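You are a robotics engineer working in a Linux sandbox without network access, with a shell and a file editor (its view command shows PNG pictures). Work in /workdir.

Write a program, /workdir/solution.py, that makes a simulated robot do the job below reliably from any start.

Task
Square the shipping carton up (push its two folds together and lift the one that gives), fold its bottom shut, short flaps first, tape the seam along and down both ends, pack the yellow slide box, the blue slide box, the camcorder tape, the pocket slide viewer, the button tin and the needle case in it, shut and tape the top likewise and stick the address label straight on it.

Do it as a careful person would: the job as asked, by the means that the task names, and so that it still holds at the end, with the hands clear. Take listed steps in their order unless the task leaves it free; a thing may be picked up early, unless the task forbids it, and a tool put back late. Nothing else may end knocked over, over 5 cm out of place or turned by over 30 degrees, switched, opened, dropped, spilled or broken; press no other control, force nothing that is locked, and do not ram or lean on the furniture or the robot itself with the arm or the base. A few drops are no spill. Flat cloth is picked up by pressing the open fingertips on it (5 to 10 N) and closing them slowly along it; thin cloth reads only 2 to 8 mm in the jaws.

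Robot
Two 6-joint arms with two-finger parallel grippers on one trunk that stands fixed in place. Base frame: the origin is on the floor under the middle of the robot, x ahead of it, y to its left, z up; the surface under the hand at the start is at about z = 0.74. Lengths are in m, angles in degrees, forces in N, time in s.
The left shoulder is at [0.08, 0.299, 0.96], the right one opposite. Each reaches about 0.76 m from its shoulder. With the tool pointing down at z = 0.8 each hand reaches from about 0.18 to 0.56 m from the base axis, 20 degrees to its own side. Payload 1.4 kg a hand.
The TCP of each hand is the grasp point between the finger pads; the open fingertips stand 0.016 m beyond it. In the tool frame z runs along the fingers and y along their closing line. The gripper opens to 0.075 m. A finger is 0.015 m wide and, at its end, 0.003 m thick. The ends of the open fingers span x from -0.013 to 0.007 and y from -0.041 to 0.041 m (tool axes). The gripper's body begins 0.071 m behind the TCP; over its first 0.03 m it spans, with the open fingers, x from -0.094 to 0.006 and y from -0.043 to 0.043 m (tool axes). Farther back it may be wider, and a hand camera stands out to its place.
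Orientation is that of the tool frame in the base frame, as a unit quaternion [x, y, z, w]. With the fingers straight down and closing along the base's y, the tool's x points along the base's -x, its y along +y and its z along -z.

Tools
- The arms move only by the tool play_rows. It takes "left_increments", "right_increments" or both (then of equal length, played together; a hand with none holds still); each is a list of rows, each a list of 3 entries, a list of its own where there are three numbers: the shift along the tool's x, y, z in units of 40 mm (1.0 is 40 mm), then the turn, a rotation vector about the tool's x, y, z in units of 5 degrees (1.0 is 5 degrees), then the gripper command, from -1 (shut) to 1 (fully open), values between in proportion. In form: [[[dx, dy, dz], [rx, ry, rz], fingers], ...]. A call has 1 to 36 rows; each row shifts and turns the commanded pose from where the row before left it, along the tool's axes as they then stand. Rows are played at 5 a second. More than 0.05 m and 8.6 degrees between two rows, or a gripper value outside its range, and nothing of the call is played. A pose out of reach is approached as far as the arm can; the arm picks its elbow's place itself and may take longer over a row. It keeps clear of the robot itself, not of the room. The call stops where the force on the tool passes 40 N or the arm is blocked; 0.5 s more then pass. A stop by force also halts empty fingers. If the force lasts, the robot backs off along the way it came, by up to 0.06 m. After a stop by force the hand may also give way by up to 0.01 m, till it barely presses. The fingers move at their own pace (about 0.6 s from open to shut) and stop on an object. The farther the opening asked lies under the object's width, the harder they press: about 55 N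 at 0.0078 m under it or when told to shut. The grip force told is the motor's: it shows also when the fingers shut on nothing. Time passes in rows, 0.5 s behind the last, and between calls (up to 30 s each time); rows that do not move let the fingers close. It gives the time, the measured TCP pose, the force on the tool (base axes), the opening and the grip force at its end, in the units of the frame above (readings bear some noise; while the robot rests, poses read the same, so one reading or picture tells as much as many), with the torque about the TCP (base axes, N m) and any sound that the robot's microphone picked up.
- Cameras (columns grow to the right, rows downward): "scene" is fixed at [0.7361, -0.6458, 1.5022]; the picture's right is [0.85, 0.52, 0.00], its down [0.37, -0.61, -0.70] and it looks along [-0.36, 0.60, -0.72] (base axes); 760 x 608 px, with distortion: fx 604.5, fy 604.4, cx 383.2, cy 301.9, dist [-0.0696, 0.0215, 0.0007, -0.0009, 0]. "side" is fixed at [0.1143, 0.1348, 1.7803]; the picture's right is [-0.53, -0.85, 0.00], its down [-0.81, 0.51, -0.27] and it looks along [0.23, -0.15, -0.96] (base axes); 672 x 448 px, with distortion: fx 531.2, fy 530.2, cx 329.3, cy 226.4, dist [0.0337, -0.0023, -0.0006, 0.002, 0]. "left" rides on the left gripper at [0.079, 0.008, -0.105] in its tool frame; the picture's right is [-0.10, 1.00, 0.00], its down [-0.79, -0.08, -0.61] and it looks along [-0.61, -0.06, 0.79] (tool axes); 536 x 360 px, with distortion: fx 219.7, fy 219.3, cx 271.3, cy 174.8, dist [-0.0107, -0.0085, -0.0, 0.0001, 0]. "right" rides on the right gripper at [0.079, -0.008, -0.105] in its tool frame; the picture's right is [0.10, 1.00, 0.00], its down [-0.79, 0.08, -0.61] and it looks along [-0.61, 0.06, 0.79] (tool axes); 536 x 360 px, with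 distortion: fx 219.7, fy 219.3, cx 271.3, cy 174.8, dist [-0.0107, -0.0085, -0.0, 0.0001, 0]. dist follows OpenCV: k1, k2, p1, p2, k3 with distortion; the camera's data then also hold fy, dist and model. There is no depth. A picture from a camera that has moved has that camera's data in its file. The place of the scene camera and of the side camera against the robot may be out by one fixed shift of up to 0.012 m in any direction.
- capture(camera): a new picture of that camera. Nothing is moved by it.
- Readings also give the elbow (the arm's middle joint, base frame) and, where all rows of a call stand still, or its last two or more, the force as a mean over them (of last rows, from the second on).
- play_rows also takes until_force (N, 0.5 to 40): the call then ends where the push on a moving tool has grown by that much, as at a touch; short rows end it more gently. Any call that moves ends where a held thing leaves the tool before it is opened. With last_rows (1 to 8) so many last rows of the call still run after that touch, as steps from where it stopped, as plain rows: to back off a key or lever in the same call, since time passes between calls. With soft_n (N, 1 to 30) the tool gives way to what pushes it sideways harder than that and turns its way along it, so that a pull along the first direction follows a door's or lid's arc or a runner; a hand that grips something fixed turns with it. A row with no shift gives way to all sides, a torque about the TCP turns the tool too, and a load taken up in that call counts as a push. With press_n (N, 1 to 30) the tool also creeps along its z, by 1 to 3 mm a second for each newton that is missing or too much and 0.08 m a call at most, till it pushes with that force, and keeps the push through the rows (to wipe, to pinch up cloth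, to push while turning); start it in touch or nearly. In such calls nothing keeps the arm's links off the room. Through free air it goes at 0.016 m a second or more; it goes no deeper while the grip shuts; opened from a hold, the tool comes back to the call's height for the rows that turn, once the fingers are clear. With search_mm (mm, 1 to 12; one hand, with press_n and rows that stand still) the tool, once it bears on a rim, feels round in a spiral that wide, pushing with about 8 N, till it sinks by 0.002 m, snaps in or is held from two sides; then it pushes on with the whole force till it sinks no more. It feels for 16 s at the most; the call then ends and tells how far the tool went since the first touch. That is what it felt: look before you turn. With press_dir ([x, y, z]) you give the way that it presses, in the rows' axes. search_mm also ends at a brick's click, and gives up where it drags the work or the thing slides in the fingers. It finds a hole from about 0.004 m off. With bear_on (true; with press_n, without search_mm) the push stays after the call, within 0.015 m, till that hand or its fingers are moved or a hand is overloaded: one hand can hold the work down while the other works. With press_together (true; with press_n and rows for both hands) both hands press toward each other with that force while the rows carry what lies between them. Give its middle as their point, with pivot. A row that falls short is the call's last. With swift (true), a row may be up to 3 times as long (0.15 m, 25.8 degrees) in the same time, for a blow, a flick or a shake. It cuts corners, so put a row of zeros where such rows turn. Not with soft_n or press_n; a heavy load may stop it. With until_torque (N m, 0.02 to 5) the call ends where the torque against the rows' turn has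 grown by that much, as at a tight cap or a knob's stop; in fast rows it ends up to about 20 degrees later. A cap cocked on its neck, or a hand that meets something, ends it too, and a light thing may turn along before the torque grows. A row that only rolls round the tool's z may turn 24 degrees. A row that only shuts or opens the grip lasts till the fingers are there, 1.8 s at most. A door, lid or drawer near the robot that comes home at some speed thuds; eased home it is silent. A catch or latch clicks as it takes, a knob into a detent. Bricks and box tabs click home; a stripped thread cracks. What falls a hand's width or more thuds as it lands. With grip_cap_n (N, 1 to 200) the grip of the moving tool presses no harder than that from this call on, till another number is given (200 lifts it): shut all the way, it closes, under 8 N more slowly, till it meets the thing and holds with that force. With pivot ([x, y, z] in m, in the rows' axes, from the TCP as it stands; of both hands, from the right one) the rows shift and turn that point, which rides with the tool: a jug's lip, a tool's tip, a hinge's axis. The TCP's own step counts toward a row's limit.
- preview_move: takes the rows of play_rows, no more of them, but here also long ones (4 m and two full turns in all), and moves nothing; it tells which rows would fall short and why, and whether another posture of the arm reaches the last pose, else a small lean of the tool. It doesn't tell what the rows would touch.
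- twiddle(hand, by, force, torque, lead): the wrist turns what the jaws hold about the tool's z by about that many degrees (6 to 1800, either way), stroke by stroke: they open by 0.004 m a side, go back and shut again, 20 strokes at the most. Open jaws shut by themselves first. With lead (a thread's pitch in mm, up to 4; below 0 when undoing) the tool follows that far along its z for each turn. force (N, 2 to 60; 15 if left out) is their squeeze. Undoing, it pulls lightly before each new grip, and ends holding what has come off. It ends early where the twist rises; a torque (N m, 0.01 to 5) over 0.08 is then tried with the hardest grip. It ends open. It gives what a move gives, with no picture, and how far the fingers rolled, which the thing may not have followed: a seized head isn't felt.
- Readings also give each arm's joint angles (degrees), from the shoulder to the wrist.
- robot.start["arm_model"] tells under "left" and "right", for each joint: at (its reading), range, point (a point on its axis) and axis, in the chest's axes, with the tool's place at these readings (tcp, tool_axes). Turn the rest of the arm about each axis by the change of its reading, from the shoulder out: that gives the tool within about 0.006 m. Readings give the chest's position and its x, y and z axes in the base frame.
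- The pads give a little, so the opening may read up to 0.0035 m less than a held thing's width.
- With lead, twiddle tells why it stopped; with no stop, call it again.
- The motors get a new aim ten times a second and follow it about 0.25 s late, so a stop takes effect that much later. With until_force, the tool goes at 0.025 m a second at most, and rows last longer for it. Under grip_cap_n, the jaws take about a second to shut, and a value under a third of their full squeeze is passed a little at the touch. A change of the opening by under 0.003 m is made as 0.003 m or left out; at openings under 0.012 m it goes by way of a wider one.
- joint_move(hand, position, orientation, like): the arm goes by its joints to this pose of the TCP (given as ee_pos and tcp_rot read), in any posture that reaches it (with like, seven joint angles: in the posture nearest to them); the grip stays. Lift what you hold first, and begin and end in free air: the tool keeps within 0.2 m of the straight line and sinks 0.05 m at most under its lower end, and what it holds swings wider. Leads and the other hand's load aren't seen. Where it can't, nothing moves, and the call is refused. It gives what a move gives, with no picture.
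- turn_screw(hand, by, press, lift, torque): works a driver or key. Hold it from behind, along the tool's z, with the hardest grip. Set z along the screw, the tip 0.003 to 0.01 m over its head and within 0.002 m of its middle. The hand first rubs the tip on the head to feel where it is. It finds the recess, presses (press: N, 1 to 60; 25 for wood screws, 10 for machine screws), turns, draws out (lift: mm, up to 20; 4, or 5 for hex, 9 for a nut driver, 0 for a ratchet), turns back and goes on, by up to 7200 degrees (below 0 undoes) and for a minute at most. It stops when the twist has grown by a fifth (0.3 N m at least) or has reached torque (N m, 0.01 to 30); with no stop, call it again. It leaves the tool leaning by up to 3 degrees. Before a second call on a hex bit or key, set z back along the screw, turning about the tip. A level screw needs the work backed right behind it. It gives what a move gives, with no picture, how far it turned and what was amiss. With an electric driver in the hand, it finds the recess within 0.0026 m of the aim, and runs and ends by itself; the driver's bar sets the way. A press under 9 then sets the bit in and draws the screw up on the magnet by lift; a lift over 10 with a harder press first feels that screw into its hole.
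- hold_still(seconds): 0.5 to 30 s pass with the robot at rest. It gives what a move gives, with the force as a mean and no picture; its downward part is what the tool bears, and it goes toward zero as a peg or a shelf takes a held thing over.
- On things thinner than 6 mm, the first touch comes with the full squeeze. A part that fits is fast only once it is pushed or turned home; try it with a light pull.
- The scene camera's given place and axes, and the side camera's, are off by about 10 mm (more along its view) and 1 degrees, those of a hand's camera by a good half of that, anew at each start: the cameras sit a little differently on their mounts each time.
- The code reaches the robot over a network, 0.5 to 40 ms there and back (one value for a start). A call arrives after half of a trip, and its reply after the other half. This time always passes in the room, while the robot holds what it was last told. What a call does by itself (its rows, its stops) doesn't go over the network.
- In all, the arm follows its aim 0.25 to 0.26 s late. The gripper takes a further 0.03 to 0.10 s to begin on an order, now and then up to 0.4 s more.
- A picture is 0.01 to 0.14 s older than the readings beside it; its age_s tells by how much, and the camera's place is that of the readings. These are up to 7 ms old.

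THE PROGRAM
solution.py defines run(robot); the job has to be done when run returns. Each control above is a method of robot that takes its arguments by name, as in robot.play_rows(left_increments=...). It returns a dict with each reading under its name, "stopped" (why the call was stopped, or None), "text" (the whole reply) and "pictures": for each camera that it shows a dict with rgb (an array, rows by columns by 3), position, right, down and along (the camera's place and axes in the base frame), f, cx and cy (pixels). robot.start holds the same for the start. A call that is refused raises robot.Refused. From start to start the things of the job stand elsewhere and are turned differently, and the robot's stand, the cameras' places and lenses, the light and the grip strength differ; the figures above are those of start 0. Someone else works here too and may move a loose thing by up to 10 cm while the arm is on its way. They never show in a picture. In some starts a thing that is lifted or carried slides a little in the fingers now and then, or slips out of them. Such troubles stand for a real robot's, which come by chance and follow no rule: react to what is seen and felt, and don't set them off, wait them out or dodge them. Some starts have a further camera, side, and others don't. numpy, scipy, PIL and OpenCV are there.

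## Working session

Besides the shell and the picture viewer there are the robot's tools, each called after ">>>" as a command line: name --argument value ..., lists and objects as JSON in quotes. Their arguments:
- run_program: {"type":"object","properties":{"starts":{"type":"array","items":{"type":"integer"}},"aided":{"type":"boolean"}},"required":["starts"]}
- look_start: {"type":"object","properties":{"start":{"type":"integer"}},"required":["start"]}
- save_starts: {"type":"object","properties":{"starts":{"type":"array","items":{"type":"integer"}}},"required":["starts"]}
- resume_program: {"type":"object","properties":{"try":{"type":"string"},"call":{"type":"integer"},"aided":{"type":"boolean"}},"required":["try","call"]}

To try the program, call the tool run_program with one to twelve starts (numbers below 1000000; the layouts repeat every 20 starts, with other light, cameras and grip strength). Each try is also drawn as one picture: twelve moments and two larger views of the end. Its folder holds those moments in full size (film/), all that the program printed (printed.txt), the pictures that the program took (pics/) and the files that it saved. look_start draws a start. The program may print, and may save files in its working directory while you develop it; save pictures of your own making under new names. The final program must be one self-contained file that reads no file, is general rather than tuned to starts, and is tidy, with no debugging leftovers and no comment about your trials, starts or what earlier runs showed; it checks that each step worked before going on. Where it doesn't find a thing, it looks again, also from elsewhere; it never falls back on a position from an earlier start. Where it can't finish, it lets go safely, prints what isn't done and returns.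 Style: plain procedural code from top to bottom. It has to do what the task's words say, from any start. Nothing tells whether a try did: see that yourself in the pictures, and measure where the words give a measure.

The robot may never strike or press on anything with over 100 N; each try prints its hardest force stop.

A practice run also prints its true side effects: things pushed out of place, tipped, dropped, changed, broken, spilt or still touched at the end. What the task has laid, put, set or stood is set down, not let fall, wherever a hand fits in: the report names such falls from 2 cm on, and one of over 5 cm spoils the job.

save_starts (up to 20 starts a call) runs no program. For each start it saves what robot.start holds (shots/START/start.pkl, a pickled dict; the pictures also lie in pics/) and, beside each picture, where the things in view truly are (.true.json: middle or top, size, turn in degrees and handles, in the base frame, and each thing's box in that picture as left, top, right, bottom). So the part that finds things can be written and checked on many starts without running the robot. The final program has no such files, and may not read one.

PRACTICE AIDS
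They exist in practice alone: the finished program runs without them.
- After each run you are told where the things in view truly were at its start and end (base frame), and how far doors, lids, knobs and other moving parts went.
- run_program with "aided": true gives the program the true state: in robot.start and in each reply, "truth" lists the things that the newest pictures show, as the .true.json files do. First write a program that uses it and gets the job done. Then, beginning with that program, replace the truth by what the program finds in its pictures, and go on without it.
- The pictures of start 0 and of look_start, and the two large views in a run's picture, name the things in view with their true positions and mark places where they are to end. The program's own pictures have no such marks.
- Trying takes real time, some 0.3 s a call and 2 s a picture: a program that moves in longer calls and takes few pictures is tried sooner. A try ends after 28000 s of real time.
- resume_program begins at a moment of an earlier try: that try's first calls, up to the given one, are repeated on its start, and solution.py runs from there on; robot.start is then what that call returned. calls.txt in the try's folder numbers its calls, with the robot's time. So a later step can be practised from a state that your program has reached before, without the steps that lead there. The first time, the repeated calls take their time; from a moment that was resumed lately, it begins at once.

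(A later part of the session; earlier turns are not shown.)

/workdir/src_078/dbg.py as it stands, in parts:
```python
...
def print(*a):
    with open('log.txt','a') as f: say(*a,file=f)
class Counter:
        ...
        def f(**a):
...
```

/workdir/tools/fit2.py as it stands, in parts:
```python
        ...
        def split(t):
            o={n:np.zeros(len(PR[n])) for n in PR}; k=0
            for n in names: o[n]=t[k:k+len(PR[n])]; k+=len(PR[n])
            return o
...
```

View /workdir/runs/078_start6018/film.png

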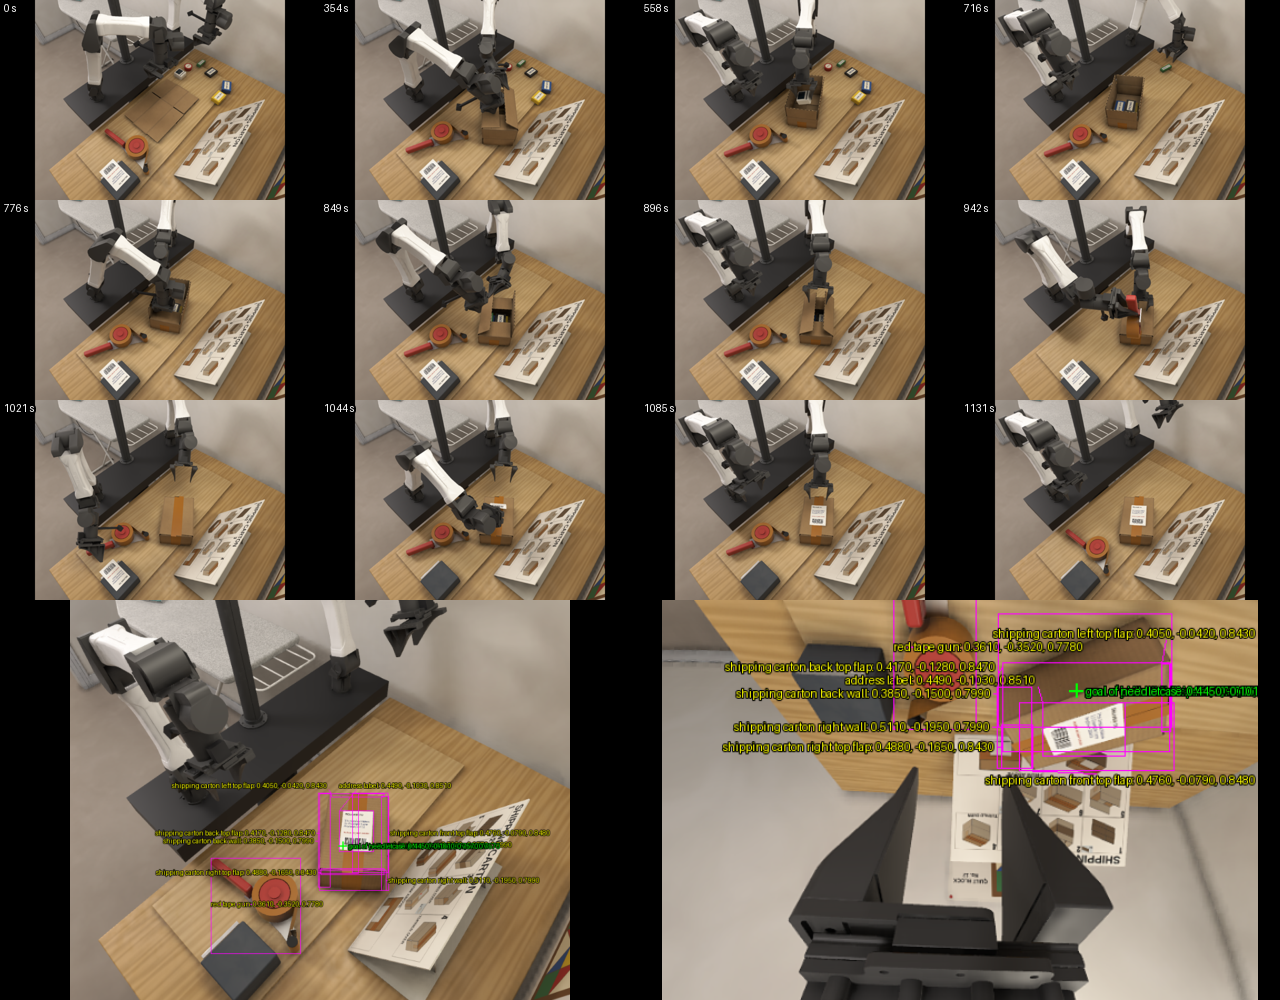

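```bash
cd /workdir && grep "blue slide\|camcorder" runs/078_start5406/log.txt | cut -c1-140; grep -h "vs truth" runs/07[5-8]*/log.txt | grep -E "slide|tape \[|tin|needle" | sed 's/[][]/ /g' | awk '{for(i=1;i<=NF;i++) if($i=="truth"){ if (sqrt($(i+1)^2+$(i+2)^2)>45) print}}' | cut -c1-140; python3 - <<'EOF'
import cv2,numpy as np,glob
fs=sorted(glob.glob('runs/078_start5406/pics/*_left.png'),key=lambda f:int(f.split('/')[-1].split('_')[0]))
print(len(fs)); im=[cv2.imread(fs[i]) for i in (12,13)]
cv2.imwrite('v/m.png',np.hstack(im))
EOF
```

```text
0 blue slide box [0.324 0.29  0.754] -0 [0.65 0.78] vs truth [-201. -131.   -8.] 0 tilt 17
0 camcorder tape [0.53  0.422 0.762] 86 [0.66 0.67] vs truth [197. 133.   4.] -4 tilt 0
4 blue slide box [0.321 0.292 0.76 ] 177 [0.61 0.64]
5 camcorder tape [0.53  0.422 0.759] 89 [0.69 0.68]
12 blue slide box [0.321 0.292 0.761] 0 [0.62 0.6 ]
13 camcorder tape [0.529 0.423 0.757] 90 [0.68 0.67]
26 blue slide box [0.321 0.292 0.76 ] -1 [0.63 0.63]
27 camcorder tape [0.53  0.424 0.757] -90 [0.69 0.66]
68 blue slide box [0.324 0.29  0.753] -180 [0.63 0.73]
69 camcorder tape [0.53  0.422 0.759] -89 [0.68 0.7 ]
95 blue slide box [0.32  0.29  0.757] 177 [0.54 0.61] vs truth [-207. -131.   -5.] -3 tilt 16
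99 camcorder tape [0.522 0.423 0.758] 90 [0.74 0.64] vs truth [214. 512.  -8.] -35 tilt 0
CHECK camcorder1 640 t 744.5 wall 1274
111 blue slide box [ 0.627 -0.028  0.767] 85 [0.49 0.46]
112 camcorder tape [0.656 0.228 0.762] 79 [0.46 0.44]
130 pocket slide viewer   0.659 -0.117  0.77   -9  0.55 0.41  vs truth  242. -16.  -3.  44 tilt 0
98 pocket slide viewer   0.421 -0.523  0.766  -175  0.59 0.31  vs truth     5. -370.   -7.  -27 tilt 0
108 pocket slide viewer  0.646 0.186 0.767  -96  0.5  0.49  vs truth  244. 273.  -6.  -41 tilt 0
114 pocket slide viewer  0.608 0.158 0.768  -101  0.47 0.56  vs truth  194. 255.  -5.  -43 tilt 0
87 blue slide box  0.669 0.265 0.761  86  0.45 0.44  vs truth  195. 123.  -3.  35 tilt 0
102 pocket slide viewer  0.637 0.04  0.764  -95  0.5  0.53  vs truth  236. 153.  -9.  -37 tilt 0
101 pocket slide viewer  0.584 0.038 0.768  68  0.52 0.45  vs truth  175. 152.  -5.  36 tilt 0
110 pocket slide viewer  0.568 0.112 0.766  -98  0.51 0.47  vs truth  161. 218.  -7.  -42 tilt 0
114 pocket slide viewer   0.604 -0.01   0.769  85  0.48 0.54  vs truth  176.  99.  -5.  -32 tilt 1
109 pocket slide viewer  0.658 0.339 0.76   172  0.48 0.47  vs truth  271. 443. -13.  -37 tilt 0
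116 pocket slide viewer  0.673 0.001 0.77   85  0.5  0.46  vs truth  268. 100.  -3.  -36 tilt 0
0 blue slide box  0.361 0.318 0.75   131  0.65 0.77  vs truth  -168. -135.  -12.  42 tilt 11
0 camcorder tape  0.513 0.458 0.764  -8  0.69 0.65  vs truth  142. 143.   6.  42 tilt 0
15 blue slide box  0.359 0.32  0.749  -50  0.49 0.74  vs truth  -170. -133.  -13.  41 tilt 11
103 blue slide box  0.41  0.439 0.749  -50  0.51 0.74  vs truth  -121.  -14.  -13.  40 tilt 11
107 camcorder tape  0.515 0.456 0.768  1  0.71 0.7   vs truth  219. 541.   4.  -30 tilt 3
142 pocket slide viewer   0.656 -0.002  0.763  -84  0.48 0.5   vs truth  271. 117. -10.  -22 tilt 0
114 pocket slide viewer   0.641 -0.075  0.767  -179  0.5  0.46  vs truth  248.  38.  -6.  -29 tilt 0
115 pocket slide viewer   0.666 -0.324  0.765  -4  0.52 0.43  vs truth   257. -193.   -8.  -30 tilt 0
114 pocket slide viewer   0.656 -0.064  0.759  87  0.5  0.51  vs truth  256.  67. -14.  -31 tilt 0
101 pocket slide viewer  0.654 0.107 0.763  -84  0.52 0.52  vs truth  244. 231. -10.  -26 tilt 0
125 pocket slide viewer   0.652 -0.06   0.763  -7  0.62 0.39  vs truth  232.  61. -10.  -39 tilt 0
0 blue slide box  0.324 0.29  0.754  -0  0.65 0.78  vs truth  -201. -131.   -8.  0 tilt 17
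0 camcorder tape  0.53  0.422 0.762  86  0.66 0.67  vs truth  197. 133.   4.  -4 tilt 0
95 blue slide box  0.32  0.29  0.757  177  0.54 0.61  vs truth  -207. -131.   -5.  -3 tilt 16
99 camcorder tape  0.522 0.423 0.758  90  0.74 0.64  vs truth  214. 512.  -8.  -35 tilt 0
108 pocket slide viewer  0.638 0.027 0.766  83  0.52 0.53  vs truth  232. 139.  -7.  -39 tilt 0
116 pocket slide viewer   0.613 -0.126  0.761  94  0.53 0.53  vs truth  201. -12. -12.  -27 tilt 0
106 pocket slide viewer  0.658 0.037 0.766  -5  0.54 0.32  vs truth  262. 156.  -7.  -36 tilt 0
113 pocket slide viewer  0.651 0.015 0.765  84  0.57 0.51  vs truth  280. 132.  -9.  -35 tilt 0
114 pocket slide viewer   0.418 -0.327  0.764  179  0.59 0.33  vs truth    -4. -219.   -9.  -30 tilt 0
104 pocket slide viewer   0.648 -0.144  0.764  -95  0.52 0.46  vs truth  243. -15.  -9.  -36 tilt 0
101 pocket slide viewer   0.64  -0.015  0.76   -85  0.51 0.51  vs truth  224. 100. -13.  -21 tilt 0
115 pocket slide viewer   0.657 -0.364  0.763  -3  0.56 0.35  vs truth   251. -234.  -10.  -29 tilt 0
83
```

View /workdir/v/m.png

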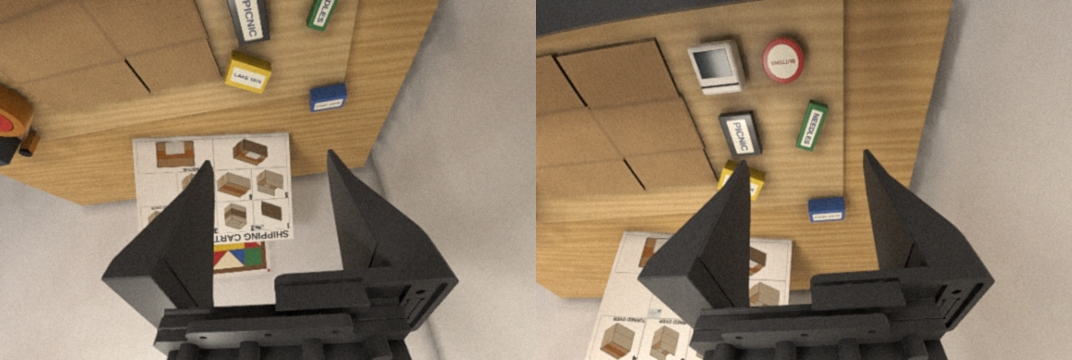

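```bash
cd /workdir && ls && wc -l src/*.py
```

```text
exp
pics
runs
shots
solution.py
src
src_075
src_076
src_078
start0
tools
v
   20 src/aid.py
  374 src/arm.py
   92 src/dbg.py
  339 src/find.py
  777 src/job.py
  109 src/kin.py
  103 src/model.py
  101 src/run.py
  189 src/see.py
 2104 total
```

```bash
cd /workdir && cat src/find.py
```

```text
# ---------------------------------------------------------------- fitting shapes to pictures

WARM = vec(0, 0.5, 0.85)


def clear_of(picture, spheres):
    """Mask of the pixels that the balls leave free."""
    rows, columns = picture['rgb'].shape[:2]
    pixels = np.stack(np.meshgrid(np.arange(2, columns, 4), np.arange(2, rows, 4)), -1)
    rays = bearings(picture, pixels) @ picture['T'][:3, :3].T
    free = np.ones(len(rays), bool)
    for middles, radii in spheres:
        to = middles - picture['T'][:3, 3]
        beyond = (to * to).sum(1) - radii ** 2
        free &= (rays @ to[beyond > 0].T < np.sqrt(beyond[beyond > 0])).all(1)
    free = cv2.erode(free.reshape(pixels.shape[:2]).astype(np.uint8), np.ones((3, 3), np.uint8))
    return cv2.resize(free, (columns, rows), interpolation=cv2.INTER_NEAREST)


def tones(rgb):
    """Lightness and two hues, in which shade and colour cast are mere shifts."""
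    return np.log(np.asarray(rgb, np.float32) + 20) @ np.float32([[0.33, 1.5, 0], [0.34, -1.5, 1.5], [0.33, 0, -1.5]])


def prepared(picture):
    """The picture with its tones and with the mask of what the arms leave free."""
    picture = dict(picture, T=camera_place(picture, S['offset'], S['mount']))
    arms = [balls(h, picture['joints'][h] + S['offset'][h], picture['gaps'][h]) for h in HANDS]
    return dict(picture, tones=cv2.GaussianBlur(tones(picture['rgb']), (0, 0), 0.7), clear=clear_of(picture, arms))


def views(*hands):
    return [prepared(look(camera)) for camera in ('scene', *hands)]


def hidden(faces, eye, points):
    behind, rays = np.zeros(len(points), bool), points - eye
    for face in faces:
        sides = np.roll(face, -1, 0) - face
        normal = unit(np.cross(sides[0], sides[1]))
        share = (face[0] - eye) @ normal / (rays @ normal + 1e-12)
        inward = np.cross(normal, sides) / np.linalg.norm(sides, axis=1, keepdims=True)
        within = (eye + share[:, None] * rays) @ inward.T - (face * inward).sum(1)
        behind |= (within > 0).all(1) & (share > 0) & ((1 - share) * np.linalg.norm(rays, axis=1) > 0.004)
    return behind


def ticks(faces):
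    """Matrices that make of the faces' corners the two ends of short pieces of their sides."""
    sizes = [len(face) for face in faces]
    corners, first = np.vstack(faces), np.eye(sum(sizes))
    second = first[np.concatenate([np.roll(np.arange(end - n, end), -1) for n, end in zip(sizes, np.cumsum(sizes))])]
    lines = [np.linspace(a, b, int(np.linalg.norm((b - a) @ corners) / 0.018) + 2) for a, b in zip(first, second)]
    return np.vstack([line[:-1] for line in lines]), np.vstack([line[1:] for line in lines])


def edges_beside(picture, a, b, reach):
    """How well the picture shows an edge at 61 steps across each piece from a to b, and the steps in pixels."""
    u, v = project(picture, a), project(picture, b)
    scale = picture['f'] / apply(inverse(picture['T']), a)[:, 2:]
    step = (v - u)[:, ::-1] * [1, -1] / np.linalg.norm(v - u, axis=1, keepdims=True) * scale * reach / 30
    pixels = np.linspace(u, v, 8, axis=1)[:, 1:-1, None] + np.arange(-32, 33)[:, None] * step[:, None, None]
    across = cv2.remap(picture['tones'], pixels.reshape(-1, 65, 2).astype(np.float32), None, cv2.INTER_CUBIC,
                       borderMode=cv2.BORDER_REPLICATE).reshape(-1, 6, 65, 3).mean(1)
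    slope = np.linalg.norm(across[:, 2:] - across[:, :-2], axis=2) / (2 * scale * reach / 30)
    crest = (slope[:, 1:-1] > slope[:, 2:]) & (slope[:, 1:-1] >= slope[:, :-2])
    return crest * (slope ** 2 / (slope ** 2 + 0.04 ** 2))[:, 1:-1], step


def fit(shape, spread, pictures, reaches=(0.03, 0.012, 0.006), guess=0):
    """The changes, of about the given spread, by which the shape's faces lie best on the pictures' edges."""
    spread, x, chance = np.array(spread, float), np.zeros(len(spread)), np.random.default_rng(0)
    first, second = ticks(shape(guess + x))
    for reach in reaches:
        faces = shape(guess + x * spread)
        a, b = first @ np.vstack(faces), second @ np.vstack(faces)
        middles = (a + b) / 2
        moved = (first + second) / 2 @ [np.vstack(shape(guess + (x + 0.01 * e) * spread)) for e in np.eye(len(x))]
        tables, slopes, weights = [], [], []
        for p in pictures:
            seen = np.all([sample(p, end[None], p['clear'])[0] for end in (a, b)], 0)
            seen &= ~hidden(faces, p['T'][:3, 3], middles) & (np.linalg.norm(project(p, a) - project(p, b), axis=1) > 2)
            if seen.any():
                table, step = edges_beside(p, a[seen], b[seen], reach)
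                shifts = project(p, moved[:, seen]) - project(p, middles[seen])
                tables.append(table)
                slopes.append(100 * (shifts * step).sum(2) / (step * step).sum(1))
                weights.append(np.minimum(1, 0.25 / np.linalg.norm(middles[seen] - p['T'][:3, 3], axis=1)))
        if not tables:
            return guess + x * spread, 0.0
        table, slopes, weights = np.vstack(tables), np.hstack(slopes), np.concatenate(weights)
        near = np.exp(-0.5 * ((np.arange(-40, 41)[:, None] - np.arange(-30, 31)) / (2 + 0.018 / reach)) ** 2)
        table = (table[:, None] * near).max(2) * weights[:, None] / (weights.sum() + 3)
        best = x[None]
        for size in np.geomspace(1.3, 0.08, 12) * reach / reaches[0]:
            steps = chance.normal(0, size, (500, len(x))) * (chance.random((500, len(x))) < 0.5)
            tried = np.vstack([best, best[chance.integers(len(best), size=500)] + steps])
            support = table[np.arange(len(table)), np.clip((tried - x) @ slopes + 40.5, 0, 80).astype(int)].sum(1)
            order = np.argsort(0.002 * (tried ** 2).sum(1) - support)[:25]
            best = tried[order]
        x = best[0]
    return guess + x * spread, support[order[0]]


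def card_in(picture):
    """Where the scene picture shows card (1) or wood (-1), at a quarter of its size; card is the pinker."""
    off = cv2.resize(picture['tones'], None, fx=0.25, fy=0.25, interpolation=cv2.INTER_AREA) - S['wood']['scene']
    pink, brown = off @ (0.01, 1, -0.6), abs(off @ WARM) < 0.22
    pink -= np.percentile(pink[brown], 35)
    card = np.where(brown & (pink < 0.11), np.clip((pink - 0.019) / 0.012, -1, 1), -0.15 * (off @ WARM < 0))
    return card * cv2.resize(picture['clear'], card.shape[::-1], interpolation=cv2.INTER_NEAREST)


def outline(scenes, T, faces, reach=0.14):
    """The nudge of the frame by which its faces cover most card, and the share of card before and after."""
    card, best = np.clip(sum(card_in(p) for p in scenes), -1, 1), np.zeros(4)

    def enclosed(by):
        hull = cv2.convexHull(project(scenes[0], apply(nudged(T, by), np.vstack(faces))).astype(np.int32) - 1)
        return card[cv2.fillConvexPoly(np.zeros(card.shape, np.uint8), hull, 1, shift=2) > 0]

    for step, far, yaws in ((0.035, reach, (-25, 0, 25)), (0.012, 0.024, (-10, 0, 10)), (0.004, 0.008, (-4, 0, 4))):
        shifts = grid(-far - 0.001, far, -far - 0.001, far, 0, step).reshape(-1, 3)
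        best = max((best + [*shift, yaw] for shift in shifts for yaw in yaws), key=lambda by: enclosed(by).sum())
    return best, *(enclosed(by).sum() / (enclosed(best).size + 1) for by in (0 * best, best))


def nudged(T, by):
    """The frame shifted by three lengths and turned about the vertical."""
    return frame(T[:3, 3] + by[:3], turn(Z, by[3]) @ T[:3, :3])


def rigid(faces, T):
    return lambda by: [apply(nudged(T, by), face) for face in faces]


def spot(name, pictures, area):
    """The places in the area where the thing's colours fit best, as seen from above, and how well."""
    faces, colours = zip(*LOOKS[name])
    plan = grid(*area, LEVELS[name] + faces[0][0, 2], 0.003)
    seen, total = 0, 1e-9
    for p in pictures:
        rays = p['T'][:3, 3] - plan
        weight = sample(p, plan, p['clear']) * (rays[..., 2] ** 4 * p['f'] / np.linalg.norm(rays, axis=2) ** 5) ** 2
        seen, total = seen + weight[..., None] * (sample(p, plan, p['tones']) - S['wood'][p['name']]), total + weight
    seen = (seen / total[..., None]).astype(np.float32)
    others = [solid for other, solid in S['solids'].items() if other != name]
    vacant = (room((grid(*area, BOARD + 0.008, 0.003)[..., None, :], np.zeros(1)), others)
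              > min(0.018, BULK[name][1][1] / 2))
    half, found = int(np.linalg.norm(np.vstack(faces)[:, :2], axis=1).max() / 0.003) + 5, []
    for yaw in range(-180, 180, 10):
        paint = np.full((8 * half + 4, 8 * half + 4, 3), WOOD, np.uint8)
        for face, colour in zip(faces, colours):
            cv2.fillConvexPoly(paint, (4 * half + 2 - (face @ turn(Z, yaw).T)[:, 1::-1] / 0.00075).astype(np.int32),
                               colour)
        pattern = tones(cv2.resize(paint, None, fx=0.25, fy=0.25, interpolation=cv2.INTER_AREA)) - tones(WOOD)
        cover = cv2.dilate((abs(pattern).max(2) > 0.01).astype(np.float32), np.ones((7, 7)))
        alike = sum(cv2.filter2D(seen[..., k], -1, pattern[..., k]) for k in range(3))
        found.append(2 * vacant * alike / (cv2.filter2D((seen * seen).sum(2), -1, cover) + (pattern * pattern).sum()))
    found = np.array(found) * (found == maximum_filter(found, (3, 9, 9), mode='wrap'))
    best = np.unravel_index(np.argsort(-found, None)[:150], found.shape)
    return [(placed(*plan[i, j, :2], LEVELS[name], 10 * k - 180), found[k, i, j]) for k, i, j in zip(*best)]


# ---------------------------------------------------------------- finding the things

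BENCH = (0.1, 0.66, -0.82, 0.72)


def set_thing(name, T):
    S['things'][name] = T
    S['solids'][name] = T @ BULK[name][0], BULK[name][1]


def locate(name, pictures, area=BENCH, sure=1.2):
    """Note where the pictures show the thing, and tell whether they do."""
    best, place, last = 0, None, S['things'].get(name, np.eye(4))
    for T, score in spot(name, pictures, area):
        by, support = fit(rigid([face for face, _ in LOOKS[name]], T), (0.004, 0.004, 0.002, 6), pictures,
                          (0.012, 0.006))
        worth = score + support + 0.12 * (name in GOODS and distance(T, last)[0] < 0.025)
        if worth > best:
            best, place = worth, nudged(T, by)
            told = score, support  #D
        if score < max(0.45, best - 0.85):
            break
    saw(name, pictures, place, *told)  #D
    if best > sure:
        set_thing(name, place)
    return best > sure


def find(name, hand):
    """Look for the thing round its last place; failing that, all over the bench and from elsewhere."""
    x, y = S['things'][name][:2, 3]
    return locate(name, views(hand), (x - 0.22, x + 0.22, y - 0.22, y + 0.22)) or locate(name, look_round(hand))


def look_round(hand, spots=((0.25, 0.3, 0), (0.4, 0.24, 4))):
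    """Pictures from above the hand's side of the bench."""
    pictures = []
    for x, y, lean in spots:
        travel(hand, frame([x, S['middle'] - 0.08 * (hand == 'right') + y * SIDE[hand], 0.99], aim(0, lean)))
        pictures.append(look(hand))
    travel(hand, PARK[hand])
    return [prepared(p) for p in pictures + [look('scene')]]


def find_all(pictures):
    """Find the things, beginning with the survey's pictures, and give the flat carton's frame."""
    pictures, wood = [prepared(p) for p in pictures if p['name'] != 'side'], grid(0.17, 0.55, -0.45, 0.35, BOARD, 0.01)
    S['wood'] = {name: np.median(np.vstack([sample(p, wood, p['tones'])[sample(p, wood, p['clear']) > 0]
                                            for p in pictures if p['name'] == name]), 0) for name in ('scene', *HANDS)}
    scenes = pictures[-1:]
    for aside in (frame([0.24, -0.5, 1.02], aim(-45, 15)), frame([0.38, 0, 1.1], aim(45, 35)), PARK['right'], None):
        by, _, share = outline(scenes, frame(0.3 * X), flat_faces(), 0.315)
        if share > 0.7 or aside is None:
            break
        travel('right', aside)
        scenes.append(prepared(look('scene')))
    require(share > 0.3, 'the flat carton is nowhere to be seen')
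    by, support = fit(rigid(flat_faces(), np.eye(4)), (0.01, 0.01, 0.004, 3), pictures, guess=by + [0.3, 0, 0, 0])
    saw('flat', pictures[-1:], placed(*by), share, support)  #D
    S['middle'] = by[1]
    S['solids']['wall'] = frame([0.3, by[1] + 0.64, 1]), (1, 0.1, 1)
    closer = {hand: [p for p in pictures if p['name'] == hand] + look_round(hand) for hand in HANDS}
    for name in LOOKS:
        hand = 'left' if name in GOODS else 'right'
        require(locate(name, closer[hand]) or locate(name, look_round(hand, ((0.3, 0.1, 10), (0.33, 0.36, 5)))),
                f'the {name} is nowhere to be seen')
    M = levelling()
    shift_frame(M)
    for name, T in S['things'].items():
        set_thing(name, placed(*apply(M, T[:3, 3]), heading(T)))
    return placed(*apply(M, [*by[:2], BOARD])[:2], 0, by[3])


def levelling():
    """The small move that brings the things, as seen, to the heights that they have on a level bench."""
    pivot = vec(0.35, S['middle'], BOARD)
    x, y, z = np.array([T[:3, 3] - [*pivot[:2], LEVELS[name]] for name, T in S['things'].items()]).T
    c = least_squares(lambda c: np.r_[(c[0] + c[1] * x + c[2] * y - z) / 0.001, c[1:] / 0.02], np.zeros(3),
                      loss='soft_l1').x
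    print('level', c[0], np.degrees(c[1:]), (z - c[0] - c[1] * x - c[2] * y) * 1000)  #D
    return frame(pivot, turn([-c[2], c[1], 0], np.degrees(1))) @ frame(-pivot - c[0] * Z)


def moved(pictures, T, faces):
    """Roughly how far the carton is from where it should be, if its outline clearly says so."""
    by, before, after = outline(pictures[:1], T, faces)
    if after > max(0.35, before + 0.2): print('    MOVED', by, before, after)  #D
    return by * (after > max(0.35, before + 0.2))


def find_flat(flat):
    """The frame of the carton that lies flat or a little open; its skew is noted."""
    pictures = views(*HANDS)

    def shape(by):
        lift = np.sin(np.radians(abs(by[4]))) * Z + (1 - np.cos(np.radians(by[4]))) * Y
        return [apply(nudged(flat, by), face + np.outer(np.minimum(LONG - face[:, 1], 2 * WIDE), lift))
                for face in flat_faces()]

    far = moved(pictures, flat, flat_faces())
    by, support = max((fit(shape, (0.012, 0.012, 0.002, 3, 5), pictures, guess=np.r_[far, a]) for a in (1, 16)),
                      key=lambda found: found[1])
    S['skew'] = abs(by[4]) - 88
    seen_flat(pictures, shape(by), by, support)  #D
    return nudged(flat, by[:4] * [1, 1, 0, 1])


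def set_carton(C, reach=HIGH + FLAP):
    S['carton'] = C
    S['solids']['carton'] = (C @ frame([0, 0, (reach - HIGH - FLAP) / 2]), (LONG, WIDE, (reach + HIGH + FLAP) / 2))


def find_carton(folds, *hands, doubt=4, pictures=None):
    """Note the place and skew of the carton, whose flaps are folded about so far, and tell how well that fits."""
    C, pictures, upper = S['carton'], pictures or views(*hands), vec(*[folds.get(name, 0) for name in HINGES])
    spread = [0.015, 0.015, 0.002, 7, 0.3 if S['turned'] else doubt, *np.where((upper > 5) & (upper < 85), 10, 3)]

    def shape(by):
        return [apply(nudged(C, by), face)
                for face in carton_faces(S['skew'] + by[4], upper + by[5:], 90 * S['turned'])]

    by, support = fit(shape, spread, pictures)
    far = moved(pictures, C, carton_faces(S['skew'], upper, 90 * S['turned']))
    if far.any():
        by, support = max((by, support), fit(shape, spread, pictures, guess=np.r_[far, np.zeros(5)]),
                          key=lambda found: found[1])
    S['skew'] += by[4]
    set_carton(nudged(C, by[:4] * [1, 1, 0, 1]), HIGH + FLAP * np.cos(np.radians(upper.min())))
    seen_carton(pictures, C, by, upper, support)  #D
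    require(support > 0.25, 'the carton is not as it should be')
    return support


def find_gun_in_hand():
    """The hand's hold on the gun, which may have slid and swung between the pads."""
    del S['carried']['right']
    H, faces = pose('right'), [face for face, _ in LOOKS['tape gun']]

    def slid(by):
        return frame(by[:3], turn([0, by[3], by[4]], 1)) @ inverse(S['gun hold'])

    pictures = [prepared(look('right'))]
    by, support = fit(lambda by: [apply(H @ slid(by), face) for face in faces], (0.005, 0.001, 0.004, 4, 1), pictures)
    seen_gun(pictures, H @ slid(by), by, support)  #D
    return inverse(slid(by))


def tint(picture, along, end):
    """How much redder the seam is than the card beside it, so far along it and down an end that lies so far out."""
    down = max(abs(along) - end, 0)
    points = apply(S['carton'], [(np.clip(along, -end, end), y, 0.05 - down) for y in (-0.011, 0.011, -0.048, 0.048)])
    normal = S['carton'][:3, :3] @ (np.sign(along) * X if down else Z)
    hue = sample(picture, points[None], picture['tones'])[0, :, 1]
    seen = (unit(picture['T'][:3, 3] - points[0]) @ normal > 0.2
            and sample(picture, points[None], picture['clear']).all())
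    return seen * (hue[:2].min() - hue[2:].max())


def taped(pictures):
    """Whether the pictures show tape all along the seam and down both ends."""
    tints = [max(tint(p, along, end) for p in pictures for end in (0.107, 0.112, 0.117))
             for along in (-0.148, -0.127, *np.linspace(-0.1, 0.1, 11), 0.127, 0.148)]
    keep('tape', pictures, [apply(S['carton'], f) for f in carton_faces(S['skew'], [90] * 4, 90 * S['turned'])]); print(NSNAP[0] - 1, 'TAPE', (100 * np.array(tints)).round().astype(int))  #D
    return min(tints) > 0.05


def feeder_is_bare():
    """Whether the place where the label lay is no lighter than the feeder's top beside it."""
    picture = prepared(look('right'))
    points = apply(S['things']['address label'], np.outer([-0.015, -0.044, -0.052], Y))
    light = sample(picture, points[None], picture['tones'])[0, :, 0]
    print('    FEEDER', light)  #D
    return light[0] - light[1:].min() < 0.5
```

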